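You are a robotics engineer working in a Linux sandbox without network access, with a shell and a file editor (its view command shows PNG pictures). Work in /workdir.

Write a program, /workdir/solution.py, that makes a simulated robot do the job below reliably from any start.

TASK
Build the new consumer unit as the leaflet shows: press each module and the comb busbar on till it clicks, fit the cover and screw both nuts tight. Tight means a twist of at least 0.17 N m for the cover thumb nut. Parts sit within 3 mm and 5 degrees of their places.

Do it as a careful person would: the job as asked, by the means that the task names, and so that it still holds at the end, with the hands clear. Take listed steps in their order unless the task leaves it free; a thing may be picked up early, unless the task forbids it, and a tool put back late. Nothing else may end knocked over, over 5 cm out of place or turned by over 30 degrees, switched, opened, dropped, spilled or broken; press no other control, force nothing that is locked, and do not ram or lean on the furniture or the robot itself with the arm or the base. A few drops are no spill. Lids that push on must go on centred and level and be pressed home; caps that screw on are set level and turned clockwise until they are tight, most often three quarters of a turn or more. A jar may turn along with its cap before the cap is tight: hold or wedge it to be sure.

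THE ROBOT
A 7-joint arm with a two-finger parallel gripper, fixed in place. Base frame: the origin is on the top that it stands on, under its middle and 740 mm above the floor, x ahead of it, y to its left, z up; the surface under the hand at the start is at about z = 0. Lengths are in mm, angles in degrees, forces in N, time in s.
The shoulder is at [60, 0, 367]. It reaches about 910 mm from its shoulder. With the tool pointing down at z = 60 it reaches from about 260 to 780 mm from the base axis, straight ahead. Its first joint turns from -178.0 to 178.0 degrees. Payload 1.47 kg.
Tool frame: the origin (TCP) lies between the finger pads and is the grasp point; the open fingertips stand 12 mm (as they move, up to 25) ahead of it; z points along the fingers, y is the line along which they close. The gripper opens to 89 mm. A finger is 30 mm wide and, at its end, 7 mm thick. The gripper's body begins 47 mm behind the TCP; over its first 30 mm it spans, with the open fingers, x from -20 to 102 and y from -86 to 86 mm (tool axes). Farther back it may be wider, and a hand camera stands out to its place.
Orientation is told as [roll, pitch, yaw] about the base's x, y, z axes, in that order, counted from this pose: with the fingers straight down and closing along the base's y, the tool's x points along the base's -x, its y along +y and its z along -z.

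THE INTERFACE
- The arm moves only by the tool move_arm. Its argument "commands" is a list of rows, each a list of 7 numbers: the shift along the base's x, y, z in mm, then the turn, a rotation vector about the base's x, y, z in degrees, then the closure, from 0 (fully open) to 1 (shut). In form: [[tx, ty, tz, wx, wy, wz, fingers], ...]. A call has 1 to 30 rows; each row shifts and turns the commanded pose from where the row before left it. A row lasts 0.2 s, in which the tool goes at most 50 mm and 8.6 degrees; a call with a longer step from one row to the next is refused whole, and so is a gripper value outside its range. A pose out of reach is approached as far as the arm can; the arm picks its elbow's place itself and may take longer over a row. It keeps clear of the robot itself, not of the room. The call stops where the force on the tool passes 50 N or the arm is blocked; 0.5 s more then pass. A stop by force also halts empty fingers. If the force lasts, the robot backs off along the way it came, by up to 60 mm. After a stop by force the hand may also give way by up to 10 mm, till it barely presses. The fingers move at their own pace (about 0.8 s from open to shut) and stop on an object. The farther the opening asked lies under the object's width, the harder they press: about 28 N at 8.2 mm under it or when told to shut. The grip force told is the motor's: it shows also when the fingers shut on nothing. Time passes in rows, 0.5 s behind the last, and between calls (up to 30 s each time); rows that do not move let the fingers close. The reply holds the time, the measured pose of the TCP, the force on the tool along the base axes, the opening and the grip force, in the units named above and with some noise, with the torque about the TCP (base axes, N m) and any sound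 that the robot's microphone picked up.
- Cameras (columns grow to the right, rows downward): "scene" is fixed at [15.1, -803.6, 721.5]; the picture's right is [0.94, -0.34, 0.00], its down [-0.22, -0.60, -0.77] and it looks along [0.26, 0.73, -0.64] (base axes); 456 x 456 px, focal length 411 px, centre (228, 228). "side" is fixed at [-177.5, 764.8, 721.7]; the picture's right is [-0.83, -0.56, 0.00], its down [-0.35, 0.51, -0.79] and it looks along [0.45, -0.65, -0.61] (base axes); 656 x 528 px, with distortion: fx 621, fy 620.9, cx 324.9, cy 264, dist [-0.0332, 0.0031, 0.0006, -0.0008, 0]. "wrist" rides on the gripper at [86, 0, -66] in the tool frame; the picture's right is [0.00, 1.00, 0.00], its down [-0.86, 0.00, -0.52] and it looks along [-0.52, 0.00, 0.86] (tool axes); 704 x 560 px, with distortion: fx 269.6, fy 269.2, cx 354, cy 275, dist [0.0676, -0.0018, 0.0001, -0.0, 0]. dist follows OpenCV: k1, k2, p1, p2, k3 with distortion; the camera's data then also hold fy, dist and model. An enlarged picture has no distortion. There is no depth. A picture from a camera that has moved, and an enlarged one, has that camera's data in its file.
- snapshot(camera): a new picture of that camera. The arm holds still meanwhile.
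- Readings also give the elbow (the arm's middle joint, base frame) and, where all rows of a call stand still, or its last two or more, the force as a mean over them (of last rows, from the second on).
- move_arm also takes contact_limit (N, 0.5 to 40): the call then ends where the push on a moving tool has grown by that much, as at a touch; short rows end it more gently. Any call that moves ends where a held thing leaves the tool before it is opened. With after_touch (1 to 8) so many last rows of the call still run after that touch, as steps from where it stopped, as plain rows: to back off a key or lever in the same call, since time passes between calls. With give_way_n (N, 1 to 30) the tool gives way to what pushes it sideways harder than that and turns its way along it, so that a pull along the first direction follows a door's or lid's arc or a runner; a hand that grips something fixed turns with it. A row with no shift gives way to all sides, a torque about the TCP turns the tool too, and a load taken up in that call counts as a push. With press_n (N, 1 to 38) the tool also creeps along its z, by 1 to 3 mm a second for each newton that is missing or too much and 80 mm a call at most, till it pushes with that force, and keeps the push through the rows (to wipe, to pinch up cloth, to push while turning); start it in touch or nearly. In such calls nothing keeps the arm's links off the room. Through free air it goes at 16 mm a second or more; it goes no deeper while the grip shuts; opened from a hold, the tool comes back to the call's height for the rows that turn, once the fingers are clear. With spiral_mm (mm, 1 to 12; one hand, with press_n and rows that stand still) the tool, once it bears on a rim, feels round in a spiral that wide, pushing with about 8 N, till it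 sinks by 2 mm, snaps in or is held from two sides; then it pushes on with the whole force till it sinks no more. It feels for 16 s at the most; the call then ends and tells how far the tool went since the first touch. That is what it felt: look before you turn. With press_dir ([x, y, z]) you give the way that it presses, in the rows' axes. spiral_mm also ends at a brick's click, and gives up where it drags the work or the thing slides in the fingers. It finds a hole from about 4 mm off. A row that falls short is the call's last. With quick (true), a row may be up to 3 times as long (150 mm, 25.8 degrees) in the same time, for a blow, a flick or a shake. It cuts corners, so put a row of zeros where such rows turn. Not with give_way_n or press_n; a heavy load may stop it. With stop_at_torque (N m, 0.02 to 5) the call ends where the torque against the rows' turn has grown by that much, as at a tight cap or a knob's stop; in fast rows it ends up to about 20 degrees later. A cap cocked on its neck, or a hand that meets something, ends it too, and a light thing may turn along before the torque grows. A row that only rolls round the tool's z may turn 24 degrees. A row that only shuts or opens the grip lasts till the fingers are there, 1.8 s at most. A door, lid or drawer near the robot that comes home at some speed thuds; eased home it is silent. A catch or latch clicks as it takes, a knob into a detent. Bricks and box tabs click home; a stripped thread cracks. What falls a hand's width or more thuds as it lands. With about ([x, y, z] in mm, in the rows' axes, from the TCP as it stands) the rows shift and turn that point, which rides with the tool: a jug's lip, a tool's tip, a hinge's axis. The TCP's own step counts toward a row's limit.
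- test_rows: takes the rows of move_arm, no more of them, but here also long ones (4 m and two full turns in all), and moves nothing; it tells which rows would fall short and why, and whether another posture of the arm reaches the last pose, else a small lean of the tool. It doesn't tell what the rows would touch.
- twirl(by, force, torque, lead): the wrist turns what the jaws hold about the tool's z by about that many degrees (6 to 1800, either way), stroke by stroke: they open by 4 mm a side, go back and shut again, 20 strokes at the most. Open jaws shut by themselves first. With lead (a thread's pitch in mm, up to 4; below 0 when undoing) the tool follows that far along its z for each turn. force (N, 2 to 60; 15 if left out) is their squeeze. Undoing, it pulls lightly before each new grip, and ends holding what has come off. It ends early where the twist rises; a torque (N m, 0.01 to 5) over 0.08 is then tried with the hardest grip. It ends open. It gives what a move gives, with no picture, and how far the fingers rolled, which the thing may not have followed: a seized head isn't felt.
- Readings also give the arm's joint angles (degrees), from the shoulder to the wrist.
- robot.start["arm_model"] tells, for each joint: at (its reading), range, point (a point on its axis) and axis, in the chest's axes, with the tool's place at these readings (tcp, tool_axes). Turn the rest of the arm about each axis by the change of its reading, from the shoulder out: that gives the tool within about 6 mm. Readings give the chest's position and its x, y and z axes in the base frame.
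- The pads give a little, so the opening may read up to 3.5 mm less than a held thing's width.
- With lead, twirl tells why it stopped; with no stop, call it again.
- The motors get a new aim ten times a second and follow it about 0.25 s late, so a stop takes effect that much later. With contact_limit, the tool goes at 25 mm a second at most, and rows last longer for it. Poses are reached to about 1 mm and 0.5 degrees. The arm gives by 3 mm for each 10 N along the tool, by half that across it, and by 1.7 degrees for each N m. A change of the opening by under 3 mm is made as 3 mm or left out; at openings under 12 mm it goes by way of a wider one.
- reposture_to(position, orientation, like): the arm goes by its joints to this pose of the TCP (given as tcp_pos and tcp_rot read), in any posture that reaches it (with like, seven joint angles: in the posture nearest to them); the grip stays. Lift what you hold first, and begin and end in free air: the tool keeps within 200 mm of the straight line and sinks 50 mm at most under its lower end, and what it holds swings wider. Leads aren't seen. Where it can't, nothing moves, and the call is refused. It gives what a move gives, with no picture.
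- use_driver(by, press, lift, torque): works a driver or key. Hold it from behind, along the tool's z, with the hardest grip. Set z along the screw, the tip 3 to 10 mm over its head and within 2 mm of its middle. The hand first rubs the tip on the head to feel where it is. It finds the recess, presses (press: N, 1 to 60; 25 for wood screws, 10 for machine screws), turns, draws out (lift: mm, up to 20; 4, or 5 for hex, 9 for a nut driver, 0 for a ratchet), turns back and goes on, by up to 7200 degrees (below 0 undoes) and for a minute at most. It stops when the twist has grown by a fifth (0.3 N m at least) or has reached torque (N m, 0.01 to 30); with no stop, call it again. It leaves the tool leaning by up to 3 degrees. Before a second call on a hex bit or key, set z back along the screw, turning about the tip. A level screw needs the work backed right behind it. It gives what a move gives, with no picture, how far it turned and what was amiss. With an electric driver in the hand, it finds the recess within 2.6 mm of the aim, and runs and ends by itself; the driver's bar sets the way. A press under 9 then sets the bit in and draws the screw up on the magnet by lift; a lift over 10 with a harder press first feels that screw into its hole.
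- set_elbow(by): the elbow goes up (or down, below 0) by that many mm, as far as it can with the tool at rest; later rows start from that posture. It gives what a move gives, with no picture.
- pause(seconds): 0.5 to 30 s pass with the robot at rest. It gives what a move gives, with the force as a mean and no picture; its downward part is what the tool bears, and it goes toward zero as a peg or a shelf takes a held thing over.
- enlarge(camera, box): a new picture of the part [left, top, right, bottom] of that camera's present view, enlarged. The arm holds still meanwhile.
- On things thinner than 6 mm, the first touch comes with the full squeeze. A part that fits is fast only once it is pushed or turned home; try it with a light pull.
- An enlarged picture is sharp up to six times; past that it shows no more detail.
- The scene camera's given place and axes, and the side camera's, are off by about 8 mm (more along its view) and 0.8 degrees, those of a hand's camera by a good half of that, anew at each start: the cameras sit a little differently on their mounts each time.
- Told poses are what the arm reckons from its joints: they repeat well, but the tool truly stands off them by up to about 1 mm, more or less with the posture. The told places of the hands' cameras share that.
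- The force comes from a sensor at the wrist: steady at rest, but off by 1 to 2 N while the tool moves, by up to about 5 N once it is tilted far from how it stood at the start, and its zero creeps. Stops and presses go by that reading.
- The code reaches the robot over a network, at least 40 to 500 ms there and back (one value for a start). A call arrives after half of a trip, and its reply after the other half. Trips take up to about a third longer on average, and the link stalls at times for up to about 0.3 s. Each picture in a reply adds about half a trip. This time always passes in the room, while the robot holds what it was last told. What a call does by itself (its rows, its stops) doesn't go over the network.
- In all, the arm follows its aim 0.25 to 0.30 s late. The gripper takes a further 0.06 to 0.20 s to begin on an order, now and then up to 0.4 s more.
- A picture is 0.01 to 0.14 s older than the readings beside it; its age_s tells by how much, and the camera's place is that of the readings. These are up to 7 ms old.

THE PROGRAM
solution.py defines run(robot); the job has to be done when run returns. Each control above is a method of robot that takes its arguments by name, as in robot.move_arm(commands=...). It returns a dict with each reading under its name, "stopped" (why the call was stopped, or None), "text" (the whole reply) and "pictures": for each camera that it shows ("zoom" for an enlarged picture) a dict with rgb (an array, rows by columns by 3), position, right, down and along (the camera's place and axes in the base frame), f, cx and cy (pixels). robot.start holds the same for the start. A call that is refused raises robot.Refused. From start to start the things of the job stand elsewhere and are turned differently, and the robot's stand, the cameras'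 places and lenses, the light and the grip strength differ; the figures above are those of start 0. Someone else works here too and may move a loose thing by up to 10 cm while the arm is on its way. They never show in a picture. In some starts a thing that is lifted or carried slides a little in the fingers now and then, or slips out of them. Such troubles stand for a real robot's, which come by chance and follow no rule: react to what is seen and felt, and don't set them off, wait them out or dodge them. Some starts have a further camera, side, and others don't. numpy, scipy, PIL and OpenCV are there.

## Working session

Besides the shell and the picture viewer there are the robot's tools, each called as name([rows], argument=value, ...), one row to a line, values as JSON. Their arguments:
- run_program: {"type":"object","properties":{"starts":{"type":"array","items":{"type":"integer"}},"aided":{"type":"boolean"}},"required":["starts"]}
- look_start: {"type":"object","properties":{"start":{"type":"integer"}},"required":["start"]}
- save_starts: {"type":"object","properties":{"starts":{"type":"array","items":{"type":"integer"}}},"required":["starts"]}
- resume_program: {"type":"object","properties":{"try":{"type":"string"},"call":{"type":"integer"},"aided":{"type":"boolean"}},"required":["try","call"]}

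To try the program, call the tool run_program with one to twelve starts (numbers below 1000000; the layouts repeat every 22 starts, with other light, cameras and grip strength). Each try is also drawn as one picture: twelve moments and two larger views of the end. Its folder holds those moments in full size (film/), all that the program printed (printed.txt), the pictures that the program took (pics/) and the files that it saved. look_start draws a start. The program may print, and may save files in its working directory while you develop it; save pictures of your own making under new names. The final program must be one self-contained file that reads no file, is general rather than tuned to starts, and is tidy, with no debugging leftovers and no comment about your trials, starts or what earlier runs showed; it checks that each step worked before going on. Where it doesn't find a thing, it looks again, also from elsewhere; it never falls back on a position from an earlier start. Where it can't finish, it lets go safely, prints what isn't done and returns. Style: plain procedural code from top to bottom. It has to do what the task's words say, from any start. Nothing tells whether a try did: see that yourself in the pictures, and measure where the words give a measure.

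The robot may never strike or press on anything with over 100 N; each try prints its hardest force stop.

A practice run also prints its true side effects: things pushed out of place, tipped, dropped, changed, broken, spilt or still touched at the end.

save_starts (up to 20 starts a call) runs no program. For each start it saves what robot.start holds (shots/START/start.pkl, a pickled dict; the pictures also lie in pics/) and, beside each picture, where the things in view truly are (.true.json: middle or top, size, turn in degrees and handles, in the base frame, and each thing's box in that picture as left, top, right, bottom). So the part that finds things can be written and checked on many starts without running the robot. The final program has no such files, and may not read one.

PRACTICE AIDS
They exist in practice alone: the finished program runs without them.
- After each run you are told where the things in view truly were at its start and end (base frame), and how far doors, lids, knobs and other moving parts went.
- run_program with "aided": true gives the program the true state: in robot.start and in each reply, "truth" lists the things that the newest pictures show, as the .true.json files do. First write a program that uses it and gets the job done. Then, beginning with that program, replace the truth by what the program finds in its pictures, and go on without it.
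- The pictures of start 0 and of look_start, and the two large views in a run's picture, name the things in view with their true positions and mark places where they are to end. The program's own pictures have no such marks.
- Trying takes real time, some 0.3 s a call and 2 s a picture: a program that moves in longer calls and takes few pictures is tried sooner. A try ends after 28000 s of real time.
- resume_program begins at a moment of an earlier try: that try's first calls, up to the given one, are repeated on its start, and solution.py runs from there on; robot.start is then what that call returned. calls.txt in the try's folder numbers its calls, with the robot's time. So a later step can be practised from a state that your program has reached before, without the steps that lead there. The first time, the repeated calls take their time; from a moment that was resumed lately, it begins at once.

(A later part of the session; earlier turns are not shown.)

View /workdir/runs/003_start0/pics/003_wrist.png

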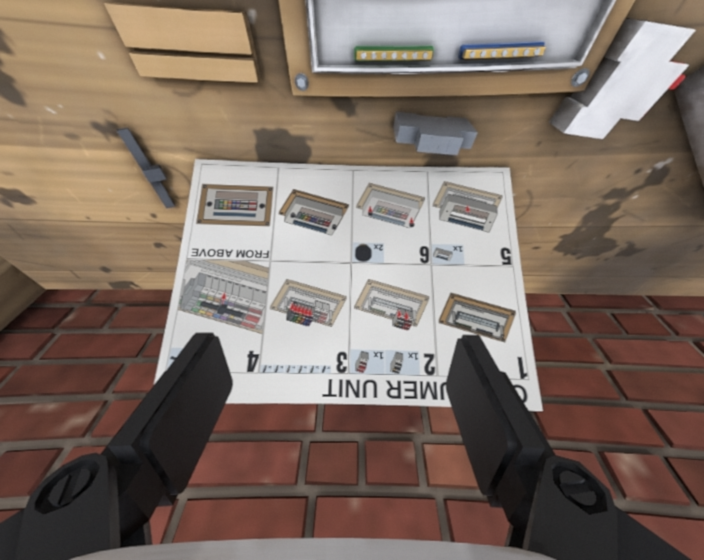

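```bash
cd /workdir; python3 -c "
import cv2,numpy as np,glob,pickle
o=pickle.load(open('runs/003_start0/o.pkl','rb'))
Z=[r['pictures']['zoom'] for r in o[2:]]
f=Z[0]['f']; W=2200;H=1300
can=np.zeros((H,W,3),np.uint8)
for z in Z:
    s=f/z['f']; M=np.array([[s,0,1100-z['cx']*s],[0,s,800-z['cy']*s]])
    im=cv2.warpAffine(z['rgb'],M,(W,H)); m=cv2.warpAffine(np.ones(z['rgb'].shape[:2],np.uint8),M,(W,H))>0
    m=cv2.erode(m.astype(np.uint8),np.ones((3,3)))>0
    can[m]=im[m]
cv2.imwrite('v/a.png',can[::-1,::-1,::-1][100:1200,300:1900])
"
```

```text
(no output)
```

View /workdir/v/a.png

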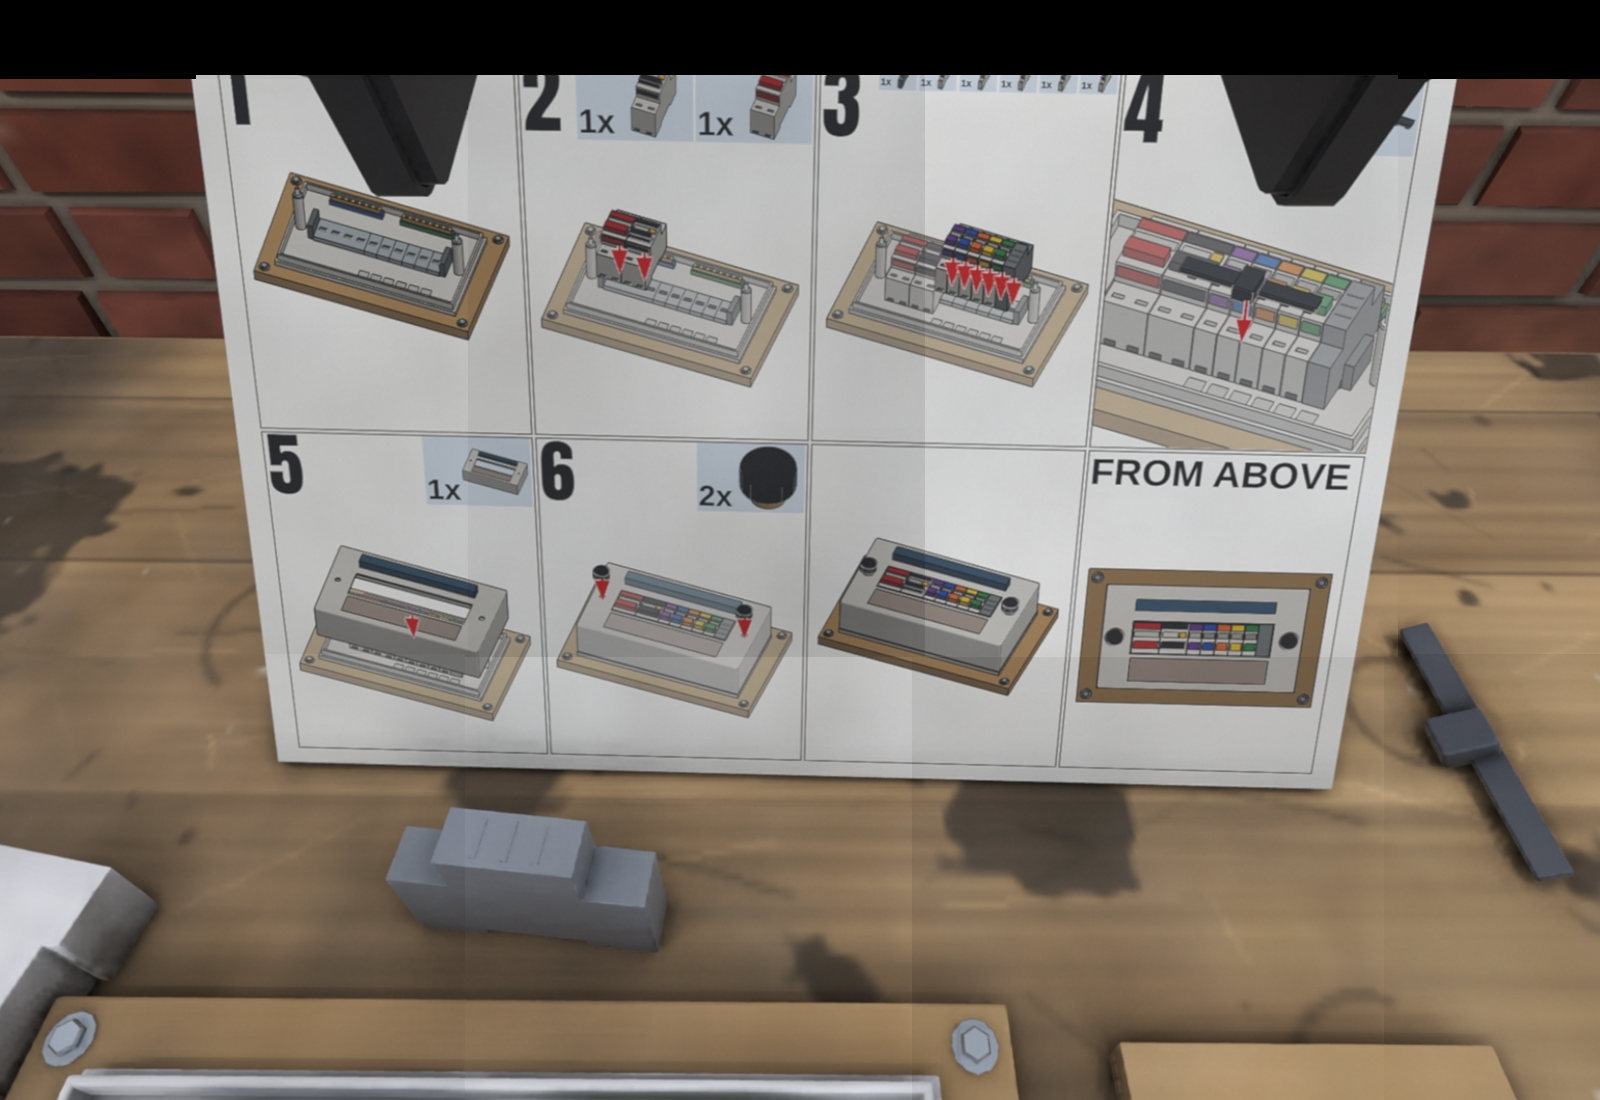

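```bash
cd /workdir; cat > tr.py <<'E'
import json,glob,pickle
def truth(s):
    d={}
    for s2 in (s%22,s%22+22):
      for f in sorted(glob.glob(f'/workdir/shots/{s2}/pics/*.true.json')):
        for t in json.load(open(f))['things']:
            d[(t['name'],tuple(round(x/6) for x in t['centre']))]=t
    return list(d.values())
if __name__=='__main__':
  for s in range(22):
    T=truth(s)
    o=[]
    for nm,sh in (('red iso','iso'),('earth','rcd'),('grey','blk'),('comb','bus'),('consumer unit cover','cov'),('cover thumb','nut'),('grooved','grv'),('consumer unit leaflet','lf'),('slotted','st')):
        for t in T:
            if t['name'].startswith(nm): o.append(f"{sh}({t['centre'][0]:.0f},{t['centre'][1]:.0f},{t['centre'][2]:.0f} y{t['yaw']:.0f}"+(f" t{t['tilt']}" if t['tilt'] else '')+')')
    print(s,' '.join(o))
E
python3 tr.py; grep -- --- truth.txt | cut -c1-120 | head -24
```

```text
0 iso(402,190,18 y-21 t90) rcd(250,-319,46 y-92) blk(436,5,33 y175) bus(501,-359,8 y-179 t28) cov(438,400,41 y-131) nut(278,-487,11 y-137) nut(154,-150,11 y132) grv(370,-250,8 y-90) lf(582,-90,133 y-91) st(251,-296,11 y-92)
1 iso(203,321,18 y22 t90) rcd(159,-507,18 y-100 t90) blk(250,95,41 y-90) bus(448,-362,8 y79 t28) cov(428,164,41 y-80) nut(395,-588,11 y16) nut(412,-518,11 y-122) grv(370,-400,8 y-90) lf(602,-231,133 y-91) st(250,126,11 y-90)
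2 iso(230,291,46 y-101) rcd(131,-510,18 y55 t90) blk(335,373,9 y2 t90) bus(415,-334,8 y-115 t28) cov(499,343,41 y69) nut(397,-438,11 y-170) nut(150,-267,11 y-14) lf(580,-87,133 y-90) st(225,269,11 y-101)
3 iso(233,584,18 y-84 t90) rcd(269,-208,46 y-88) blk(217,344,41 y-85) bus(409,-110,8 y-91 t28) cov(517,390,41 y16) nut(441,-263,11 y7) nut(423,-320,11 y42) grv(369,-150,8 y-89) lf(547,-12,133 y-88) st(214,375,11 y-85)
4 iso(197,276,46 y-76) rcd(478,-431,18 y63 t90) blk(210,223,41 y-76) bus(447,-282,8 y-67 t28) cov(369,310,41 y-90) nut(399,-485,11 y-73) nut(193,-485,11 y0) grv(370,-300,8 y-90) lf(622,-54,133 y-88) st(203,254,11 y-76)
5 iso(542,100,18 y-51 t90) rcd(2,-570,18 y31 t90) blk(358,-280,9 y134 t90) bus(225,-432,8 y48 t28) cov(505,-140,41 y137) nut(-142,-472,11 y135) nut(-116,-298,11 y-173) lf(363,-496,133 y-130) st(269,77,11 y-111)
6 iso(228,96,46 y-90) rcd(213,-653,18 y11 t90) blk(251,251,9 y83 t90) bus(291,-743,8 y2 t28) cov(488,214,41 y126) nut(447,-657,11 y-158) nut(443,-542,11 y-71) grv(370,-450,8 y-90) lf(599,-351,133 y-86) st(127,-396,11 y-86)
7 iso(184,301,18 y62 t90) rcd(33,-395,18 y-116 t90) blk(250,104,41 y-90) bus(261,-372,8 y126 t28) cov(496,180,41 y-77) nut(159,-558,11 y117) nut(282,-611,11 y86) grv(370,-400,8 y-90) lf(570,-315,133 y-87) st(129,-390,11 y-80) st(250,135,11 y-90)
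8 iso(385,87,46 y-162) rcd(-31,-598,18 y-111 t90) blk(334,71,41 y-162) bus(92,-471,19 y-128) cov(592,-108,41 y-135) nut(290,-333,11 y-54) nut(-100,-281,11 y156) grv(92,-471,8 y-128) lf(326,-503,133 y-141) st(0,-386,11 y-133)
9 iso(160,453,18 y133 t90) rcd(219,-315,46 y-66) blk(230,250,41 y-89) bus(541,-363,8 y-13 t28) cov(429,325,41 y-120) nut(462,-177,11 y135) nut(418,-396,11 y-166) grv(370,-250,8 y-90) lf(629,-76,133 y-86) st(210,-295,11 y-66) st(230,281,11 y-89)
10 iso(339,182,46 y-110) rcd(-113,-227,18 y28 t90) blk(320,131,41 y-110) bus(245,-386,8 y-133 t28) cov(596,38,41 y103) nut(-8,-175,11 y-40) nut(-66,-418,11 y-127) grv(155,-368,8 y-135) lf(485,-367,133 y-140) st(55,-308,11 y-137)
11 iso(146,565,46 y-58) rcd(167,-104,18 y-96 t90) blk(188,734,9 y-18 t90) bus(395,-78,8 y34 t28) cov(473,704,41 y104) nut(430,264,11 y14) nut(404,-157,11 y-136) st(158,546,11 y-58)
12 iso(168,406,46 y-123) rcd(458,-225,18 y-7 t90) blk(203,609,9 y28 t90) bus(406,-82,19 y-93) cov(444,532,41 y99) nut(377,-179,11 y-83) nut(158,-209,11 y-109) grv(406,-82,8 y-93) lf(576,137,133 y-85) st(156,387,11 y-123) st(278,-130,11 y-91)
13 iso(250,725,38 y94) rcd(359,-111,18 y30 t90) rcd(359,-112,18 y30 t90) blk(151,520,41 y-112) bus(257,-203,8 y95 t28) cov(492,617,41 y12) nut(572,-13,11 y-112) nut(470,34,11 y123) grv(370,50,8 y-90) lf(616,239,133 y-93) st(234,17,11 y-82) st(162,550,11 y-112)
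14 iso(213,428,18 y-93 t90) rcd(406,-514,18 y167 t90) blk(375,40,33 y-14) bus(350,-300,19 y-92) cov(432,294,41 y115) nut(41,-364,11 y-16) nut(385,-414,11 y46) grv(350,-300,8 y-92) lf(529,-190,133 y-91) st(155,217,11 y-80)
15 iso(114,296,18 y9 t90) rcd(373,-649,18 y166 t90) blk(225,93,41 y-79) bus(416,-316,8 y-85 t28) cov(459,165,41 y-6) nut(370,-571,11 y-97) nut(406,-505,11 y-129) grv(370,-400,8 y-90) lf(535,-254,133 y-90) st(176,-442,11 y-127) st(219,124,11 y-79)
16 iso(246,415,18 y-63 t90) rcd(355,-487,18 y5 t90) blk(457,200,9 y146 t90) bus(419,-324,8 y-97 t28) cov(476,350,41 y178) nut(443,-239,11 y-89) nut(556,-426,11 y122) st(250,235,11 y-90)
17 iso(44,338,18 y177 t90) iso(45,338,18 y177 t90) rcd(450,-555,18 y156 t90) blk(228,147,41 y-85) bus(389,-341,8 y-103 t28) cov(490,247,41 y-33) nut(249,-516,11 y-150) nut(315,-633,11 y63) grv(320,-350,8 y-90) lf(565,-190,133 y-91) st(226,178,11 y-85)
18 iso(558,325,46 y-157) rcd(192,-281,18 y33 t90) blk(703,439,9 y-136 t90) bus(324,-373,8 y-22 t28) cov(806,121,41 y-33) nut(455,-153,11 y-51) nut(181,-26,11 y-29) st(538,316,11 y-157)
19 iso(239,103,46 y-88) rcd(254,-666,18 y-75 t90) blk(360,160,9 y-60 t90) bus(438,-325,8 y88 t28) cov(548,182,41 y76) nut(420,-596,11 y-11) nut(376,-676,11 y-150)
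20 iso(225,238,46 y-94) rcd(430,-458,18 y85 t90) blk(221,184,41 y-94) bus(428,-186,8 y-73 t28) cov(489,157,41 y146) nut(348,-568,11 y-79) nut(419,-603,11 y-15) lf(597,-252,133 y-88) st(223,215,11 y-94)
21 iso(315,330,18 y147 t90) rcd(392,-671,18 y10 t90) blk(241,93,41 y-92) bus(307,-450,8 y106 t28) cov(545,95,41 y-8) nut(440,-376,11 y-128) nut(448,-519,11 y-13) grv(370,-400,8 y-90) st(167,-448,11 y-72)
--- 0 [456.6, -76.8, 327.1] [0.0, 0.0, 0.2] [-0.1, 0.0, 367.0] ['scene', 'wrist', 'side']
--- 1 [403.4, 198.5, 309.3] [0.0, 0.0, 0.1] [0.1, 0.1, 366.9] ['scene', 'wrist', 'side']
--- 2 [386.4, 366.9, 291.8] [0.0, 0.1, 0.0] [-0.1, 0.1, 367.1] ['scene', 'wrist', 'side']
--- 3 [446.7, 121.1, 288.7] [0.0, 0.0, 0.1] [-0.2, 0.1, 366.9] ['scene', 'wrist', 'side']
--- 4 [428.7, 318.0, 322.7] [-0.1, 0.0, 0.1] [-0.1, -0.1, 367.1] ['scene', 'wrist', 'side']
--- 5 [456.6, -76.1, 292.0] [0.0, 0.0, 0.1] [-0.1, -0.0, 366.8] ['scene', 'wrist', 'side']
--- 6 [345.2, -266.8, 373.8] [0.1, 0.1, 0.0] [0.1, 0.2, 367.0] ['scene', 'wrist', 'side']
--- 7 [252.6, -254.3, 347.7] [-0.1, 0.1, -0.1] [-0.2, -0.1, 367.0] ['scene', 'wrist', 'side']
--- 8 [378.7, -330.8, 335.3] [0.0, 0.0, 0.0] [0.0, -0.1, 366.9] ['scene', 'wrist', 'side']
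--- 9 [496.6, -196.4, 290.3] [0.0, 0.0, 0.0] [0.0, 0.2, 367.0] ['scene', 'wrist', 'side']
--- 10 [235.7, -454.9, 307.8] [0.0, 0.0, 0.0] [0.0, -0.1, 367.1] ['scene', 'wrist', 'side']
--- 11 [247.5, 470.5, 328.2] [0.1, -0.1, 0.1] [-0.0, -0.2, 367.0] ['scene', 'wrist', 'side']
--- 12 [192.8, 471.3, 336.5] [0.0, 0.0, 0.0] [-0.1, -0.1, 366.9] ['scene', 'wrist', 'side']
--- 13 [350.9, 108.6, 348.1] [-0.1, -0.1, 0.1] [-0.0, -0.1, 366.6] ['scene', 'wrist', 'side']
--- 14 [373.2, 118.7, 389.9] [0.0, 0.0, 0.1] [0.2, -0.1, 366.9] ['scene', 'wrist', 'side']
--- 15 [335.5, -338.3, 298.2] [0.0, 0.0, 0.1] [-0.1, -0.0, 367.0] ['scene', 'wrist', 'side']
--- 16 [404.3, 225.6, 335.8] [0.0, 0.0, 0.0] [-0.1, 0.1, 366.9] ['scene', 'wrist', 'side']
--- 17 [476.4, -241.0, 295.7] [0.0, 0.0, 0.0] [0.2, 0.1, 367.0] ['scene', 'wrist', 'side']
--- 18 [339.2, 304.6, 339.3] [0.0, -0.1, 0.0] [-0.3, 0.1, 367.0] ['scene', 'wrist', 'side']
--- 19 [488.8, -9.5, 378.0] [0.0, 0.0, 0.0] [-0.1, -0.0, 366.8] ['scene', 'wrist', 'side']
--- 20 [391.1, -16.2, 349.3] [0.0, 0.1, 0.0] [-0.0, 0.1, 367.1] ['scene', 'wrist', 'side']
--- 21 [181.4, -333.9, 364.5] [0.0, 0.0, 0.1] [0.1, 0.1, 366.9] ['scene', 'wrist', 'side']
--- 22 [445.2, -126.4, 331.4] [0.0, 0.0, 0.1] [-0.1, 0.1, 366.9] ['scene', 'wrist', 'side']
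--- 23 [449.0, -112.5, 306.9] [-0.1, 0.0, 0.1] [-0.1, -0.0, 367.0] ['scene', 'wrist', 'side']
```

```bash
cd /workdir; cat > solution.py <<'E'
import numpy as np, pickle
from scipy.spatial.transform import Rotation as Rot
R0=np.diag([-1.,1,-1])
def run(robot):
    st=robot.start
    p=np.array(st['tcp_pos']); R=Rot.from_euler('xyz',st['tcp_rot'],degrees=True)
    def go(P,E,g=0):
        nonlocal p,R
        Rn=Rot.from_euler('xyz',E,degrees=True)
        d=np.array(P,float)-p; w=(Rn*R.inv()).as_rotvec(degrees=True)
        n=int(max(np.linalg.norm(d)/45,np.linalg.norm(w)/8))+1
        r=robot.move_arm(commands=[[*(d/n),*(w/n),g]]*n+[[0]*6+[g]]*2)
        p=np.array(P,float);R=Rn
        print(P,E,r['text'].replace('\n',' | '))
        return r
    out=[]
    def shot(boxes=()):
        out.append(robot.snapshot(camera='wrist'))
        for b in boxes: out.append(robot.enlarge(camera='wrist',box=b))
    go([470,-200,300],[0,-15,0]); shot([[270,170,450,320]])
    go([420,-40,230],[0,30,0]); shot([[130,120,360,330],[350,120,580,330]])
    go([300,-40,160],[0,0,0]); shot([[130,120,360,330],[350,120,580,330]])
    go([250,-300,180],[0,25,0]); shot([[130,120,360,330],[350,120,580,330]])
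    go([500,-360,150],[0,25,0]); shot([[270,170,450,320]])
    go([500,-360,80],[0,0,90]); shot([[270,170,450,320]])
    go([400,-360,200],[0,0,0])
    go([400,190,200],[0,0,0])
    go([400,190,120],[0,0,0]); shot([[230,120,480,340]])
    go([400,190,120],[0,0,-90]); shot([[230,120,480,340]])
    go([440,400,250],[0,25,0]); shot([[130,120,360,330],[350,120,580,330]])
    pickle.dump(out,open('o.pkl','wb'))
E
```

```text
(no output)
```

run_program(starts=[0])

```text
start 0: the program ran to its end; ended at 45 s after 33 calls; force stops 0; side effects: none; picture: runs/004_start0/film.png
truly, at the start (base frame, mm): consumer unit cover middle [438.0, 400.0, 41.0], turned -131.0 degrees; red isolator switch middle [402.0, 190.0, 18.0], turned -21.0 degrees; earth leakage breaker middle [250.0, -319.0, 46.0], turned -92.0 degrees; purple toggle breaker middle [254.0, -220.0, 46.0], turned -92.0 degrees; blue toggle breaker middle [206.0, 234.0, 46.0], turned -71.0 degrees; orange toggle breaker middle [249.0, -373.0, 46.0], turned -92.0 degrees; yellow toggle breaker middle [157.0, 379.0, 46.0], turned -71.0 degrees; green toggle breaker middle [252.0, -265.0, 46.0], turned -92.0 degrees; grey blanking module middle [436.0, 5.0, 33.0], turned 175.0 degrees; comb busbar middle [501.0, -359.0, 8.0], turned -179.0 degrees; cover thumb nut middle [278.0, -487.0, 11.0], turned -137.0 degrees; cover thumb nut middle [154.0, -150.0, 11.0], turned 132.0 degrees; consumer unit leaflet middle [582.0, -90.0, 133.0], turned -91.0 degrees; grooved block middle [370.0, -250.0, 8.0], turned -90.0 degrees; slotted stand middle [251.0, -296.0, 11.0], turned -92.0 degrees
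truly, at the end (base frame, mm): consumer unit cover middle [438.0, 400.0, 41.0], turned -131.0 degrees; red isolator switch middle [402.0, 190.0, 18.0], turned -21.0 degrees; earth leakage breaker middle [250.0, -319.0, 46.0], turned -92.0 degrees; purple toggle breaker middle [254.0, -220.0, 46.0], turned -92.0 degrees; blue toggle breaker middle [206.0, 234.0, 46.0], turned -71.0 degrees; orange toggle breaker middle [249.0, -373.0, 46.0], turned -92.0 degrees; yellow toggle breaker middle [157.0, 379.0, 46.0], turned -71.0 degrees; green toggle breaker middle [252.0, -265.0, 46.0], turned -92.0 degrees; grey blanking module middle [436.0, 5.0, 33.0], turned 175.0 degrees; comb busbar middle [501.0, -359.0, 8.0], turned -179.0 degrees; cover thumb nut middle [278.0, -487.0, 11.0], turned -137.0 degrees; cover thumb nut middle [154.0, -150.0, 11.0], turned 132.0 degrees; slotted stand middle [181.0, 306.0, 11.0], turned -71.0 degrees
 28.7 | tcp_pos: [401.1, -360.2, 200.4] | tcp_rot: [-0.1, 0.0, -0.1] | force: [0.3, 0.0, 0.2] | mean force: [0.12, 0.07, 0.13] | torque: [-0.02, 0.05, 0.0] | finger_gap: 88.7 | grip_force: 0.0 | joint angles: [-102.3, 27.5, 59.7, 119.4, -31.3, 50.3, 155.6] | elbow: [70.0, -164.9, 614.8] | joints allow a turn about the tool's z of: [30.0, -350.0] | chest position: [-0.1, 0.0, 367.0] | chest axes: [[1.0, 0.0, 0.0], [0.0, 1.0, 0.0], [0.0, 0.0, 1.0]]
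[400, 190, 200] [0, 0, 0] time_s: 32.9 | tcp_pos: [400.9, 189.8, 200.2] | tcp_rot: [-0.1, 0.1, -0.2] | force: [0.2, 0.0, 0.0] | mean force: [-0.01, 0.58, -0.13] | torque: [-0.02, 0.02, 0.0] | finger_gap: 88.7 | grip_force: 0.0 | joint angles: [-58.7, -41.8, 85.2, 139.6, 51.5, 58.0, 171.3] | elbow: [5.0, 191.2, 587.9] | joints allow a turn about the tool's z of: [10.0, -360.0] | chest position: [-0.1, 0.0, 367.0] | chest axes: [[1.0, 0.0, 0.0], [0.0, 1.0, 0.0], [0.0, 0.0, 1.0]]
[400, 190, 120] [0, 0, 0] time_s: 34.6 | tcp_pos: [400.9, 190.0, 120.0] | tcp_rot: [-0.1, 0.1, -0.1] | force: [0.2, 0.1, 0.0] | mean force: [0.53, 0.22, -0.64] | torque: [-0.02, 0.03, 0.0] | finger_gap: 88.7 | grip_force: 0.1 | joint angles: [-72.0, -42.6, 105.1, 140.3, 62.6, 47.3, 165.4] | elbow: [44.1, 214.1, 573.9] | joints allow a turn about the tool's z of: [10.0, -360.0] | chest position: [-0.1, 0.0, 367.0] | chest axes: [[1.0, 0.0, 0.0], [0.0, 1.0, 0.0], [0.0, 0.0, 1.0]]
[400, 190, 120] [0, 0, -90] time_s: 37.5 | tcp_pos: [401.2, 190.1, 120.4] | tcp_rot: [0.0, -0.1, -19.2] | force: [0.3, 0.0, 0.1] | torque: [-0.01, 0.04, 0.01] | finger_gap: 88.7 | grip_force: 0.0 | joint angles: [-65.6, -87.3, 90.7, 138.3, 88.7, 87.4, 175.4] | elbow: [-13.0, 287.9, 379.8] | out of reach, approached as far as the arm can: row 3 (row 3: joint 7 at its end (1 is at the shoulder); short by 0.0 mm and 3.0 degrees) | joints allow a turn about the tool's z of: [0.0, -350.0] | chest position: [-0.1, 0.0, 367.0] | chest axes: [[1.0, 0.0001, 0.0], [-0.0001, 1.0, 0.0], [0.0, 0.0, 1.0]]
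[440, 400, 250] [0, 25, 0] time_s: 42.5 | tcp_pos: [441.1, 400.2, 249.7] | tcp_rot: [23.8, 7.9, 72.5] | force: [0.1, 0.1, -0.1] | mean force: [0.16, 0.32, 0.11] | torque: [-0.03, 0.01, 0.01] | finger_gap: 88.7 | grip_force: 0.1 | joint angles: [-98.2, -67.4, 96.8, 74.1, 70.7, 114.7, 119.2] | elbow: [150.9, 263.1, 474.0] | joints allow a turn about the tool's z of: [50.0, -310.0] | chest position: [-0.1, 0.0, 367.0] | chest axes: [[1.0, 0.0, 0.0], [0.0, 1.0, 0.0], [0.0, 0.0, 1.0]]
```

```bash
cd /workdir; cat > mont.py <<'E'
import cv2,numpy as np,sys,glob
def mont(fs,out,cols=3,w=640,rot=False):
    ims=[]
    for f in fs:
        i=cv2.imread(f) if isinstance(f,str) else f
        if rot: i=i[::-1,::-1]
        h=int(w*0.8); s=min(w/i.shape[1],h/i.shape[0]); i=cv2.resize(i,None,fx=s,fy=s,interpolation=cv2.INTER_AREA if s<1 else cv2.INTER_CUBIC)
        c=np.zeros((h,w,3),np.uint8); c[:i.shape[0],:i.shape[1]]=i[:h,:w]
        if isinstance(f,str): cv2.putText(c,f.split('/')[-1][:-4],(4,18),0,0.6,(0,255,255),2)
        ims.append(c)
    while len(ims)%cols: ims.append(np.zeros_like(ims[0]))
    cv2.imwrite(out,np.vstack([np.hstack(ims[r:r+cols]) for r in range(0,len(ims),cols)]))
if __name__=='__main__':
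    mont(sys.argv[4:],sys.argv[1],int(sys.argv[2]),int(sys.argv[3]))
E
ls runs/004_start0/pics/*.png | tr '\n' ' '; cut -c1-330 runs/004_start0/printed.txt | head -7;  python3 mont.py v/a.png 3 640 $(ls runs/004_start0/pics/*.png | tail -n +4 | head -9);python3 mont.py v/b.png 3 640 $(ls runs/004_start0/pics/*.png | tail -n +13 | head -12)
```

```text
runs/004_start0/pics/000_scene.png runs/004_start0/pics/000_side.png runs/004_start0/pics/000_wrist.png runs/004_start0/pics/002_wrist.png runs/004_start0/pics/003_zoom.png runs/004_start0/pics/006_wrist.png runs/004_start0/pics/007_zoom.png runs/004_start0/pics/008_zoom.png runs/004_start0/pics/010_wrist.png runs/004_start0/pics/012_zoom.png runs/004_start0/pics/013_zoom.png runs/004_start0/pics/015_wrist.png runs/004_start0/pics/016_zoom.png runs/004_start0/pics/017_zoom.png runs/004_start0/pics/020_wrist.png runs/004_start0/pics/021_zoom.png runs/004_start0/pics/024_wrist.png runs/004_start0/pics/025_zoom.png runs/004_start0/pics/030_wrist.png runs/004_start0/pics/031_zoom.png runs/004_start0/pics/033_wrist.png runs/004_start0/pics/035_zoom.png runs/004_start0/pics/037_wrist.png runs/004_start0/pics/038_zoom.png runs/004_start0/pics/040_zoom.png [470, -200, 300] [0, -15, 0] time_s: 1.8 | tcp_pos: [470.1, -200.2, 300.1] | tcp_rot: [0.1, -14.9, -0.1] | force: [-0.2, 0.1, -0.1] | mean force: [0.46, -0.59, -0.17] | torque: [-0.02, -0.02, 0.0] | finger_gap: 88.7 | grip_force: 0.0 | joint angles: [-113.7, -43.9, 72.9, 131.1, 59.1, 65.5, 110.4] | elbow: [183.2, 156.1, 589.0] |
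[420, -40, 230] [0, 30, 0] time_s: 5.5 | tcp_pos: [420.6, -39.8, 230.6] | tcp_rot: [0.0, 30.0, -0.2] | force: [0.0, -0.3, 0.1] | mean force: [-0.19, 0.28, -0.2] | torque: [0.02, 0.0, -0.02] | finger_gap: 88.7 | grip_force: 0.0 | joint angles: [-113.8, -55.5, 92.7, 116.0, 38.6, 95.7, 137.8] | elbow: [206.0, 201.1, 531.1] | joints
[300, -40, 160] [0, 0, 0] time_s: 10.3 | tcp_pos: [299.7, -40.2, 160.7] | tcp_rot: [0.2, -0.1, -0.1] | force: [0.1, 0.2, 0.1] | mean force: [0.16, 0.44, -0.02] | torque: [-0.03, 0.02, 0.0] | finger_gap: 88.7 | grip_force: 0.1 | joint angles: [-48.0, -35.2, 49.4, 171.2, 41.8, 41.4, 141.9] | elbow: [-5.1, 131.9, 625.9] | joints al
[250, -300, 180] [0, 25, 0] time_s: 14.5 | tcp_pos: [250.1, -299.7, 179.6] | tcp_rot: [0.0, 25.0, 0.0] | force: [0.1, 0.1, -0.1] | mean force: [-0.2, -0.58, -0.06] | torque: [-0.02, 0.02, 0.02] | finger_gap: 88.7 | grip_force: 0.1 | joint angles: [-95.2, 8.2, 48.0, 136.4, -28.1, 59.6, 152.5] | elbow: [92.0, -79.9, 652.2] | joint
[500, -360, 150] [0, 25, 0] time_s: 18.8 | tcp_pos: [500.7, -359.9, 149.9] | tcp_rot: [0.0, 25.0, 0.0] | force: [0.4, 0.2, 0.1] | mean force: [0.5, -0.31, 0.05] | torque: [-0.04, 0.05, 0.02] | finger_gap: 88.7 | grip_force: 0.0 | joint angles: [-57.9, 55.4, 38.8, 72.8, -41.8, 87.8, 165.7] | elbow: [228.1, -205.9, 500.0] | joints
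[500, -360, 80] [0, 0, 90] time_s: 23.7 | tcp_pos: [501.0, -359.7, 80.3] | tcp_rot: [0.2, 0.2, 89.8] | force: [0.0, 0.3, 0.0] | mean force: [0.13, 0.06, -0.11] | torque: [-0.05, 0.0, 0.0] | finger_gap: 88.7 | grip_force: 0.0 | joint angles: [-84.3, 59.1, 54.7, 99.6, -59.1, 55.1, 85.5] | elbow: [128.9, -260.9, 491.0] | joints all
[400, -360, 200] [0, 0, 0] time_s: 28.7 | tcp_pos: [401.1, -360.2, 200.4] | tcp_rot: [-0.1, 0.0, -0.1] | force: [0.3, 0.0, 0.2] | mean force: [0.12, 0.07, 0.13] | torque: [-0.02, 0.05, 0.0] | finger_gap: 88.7 | grip_force: 0.0 | joint angles: [-102.3, 27.5, 59.7, 119.4, -31.3, 50.3, 155.6] | elbow: [70.0, -164.9, 614.8] | joints
```

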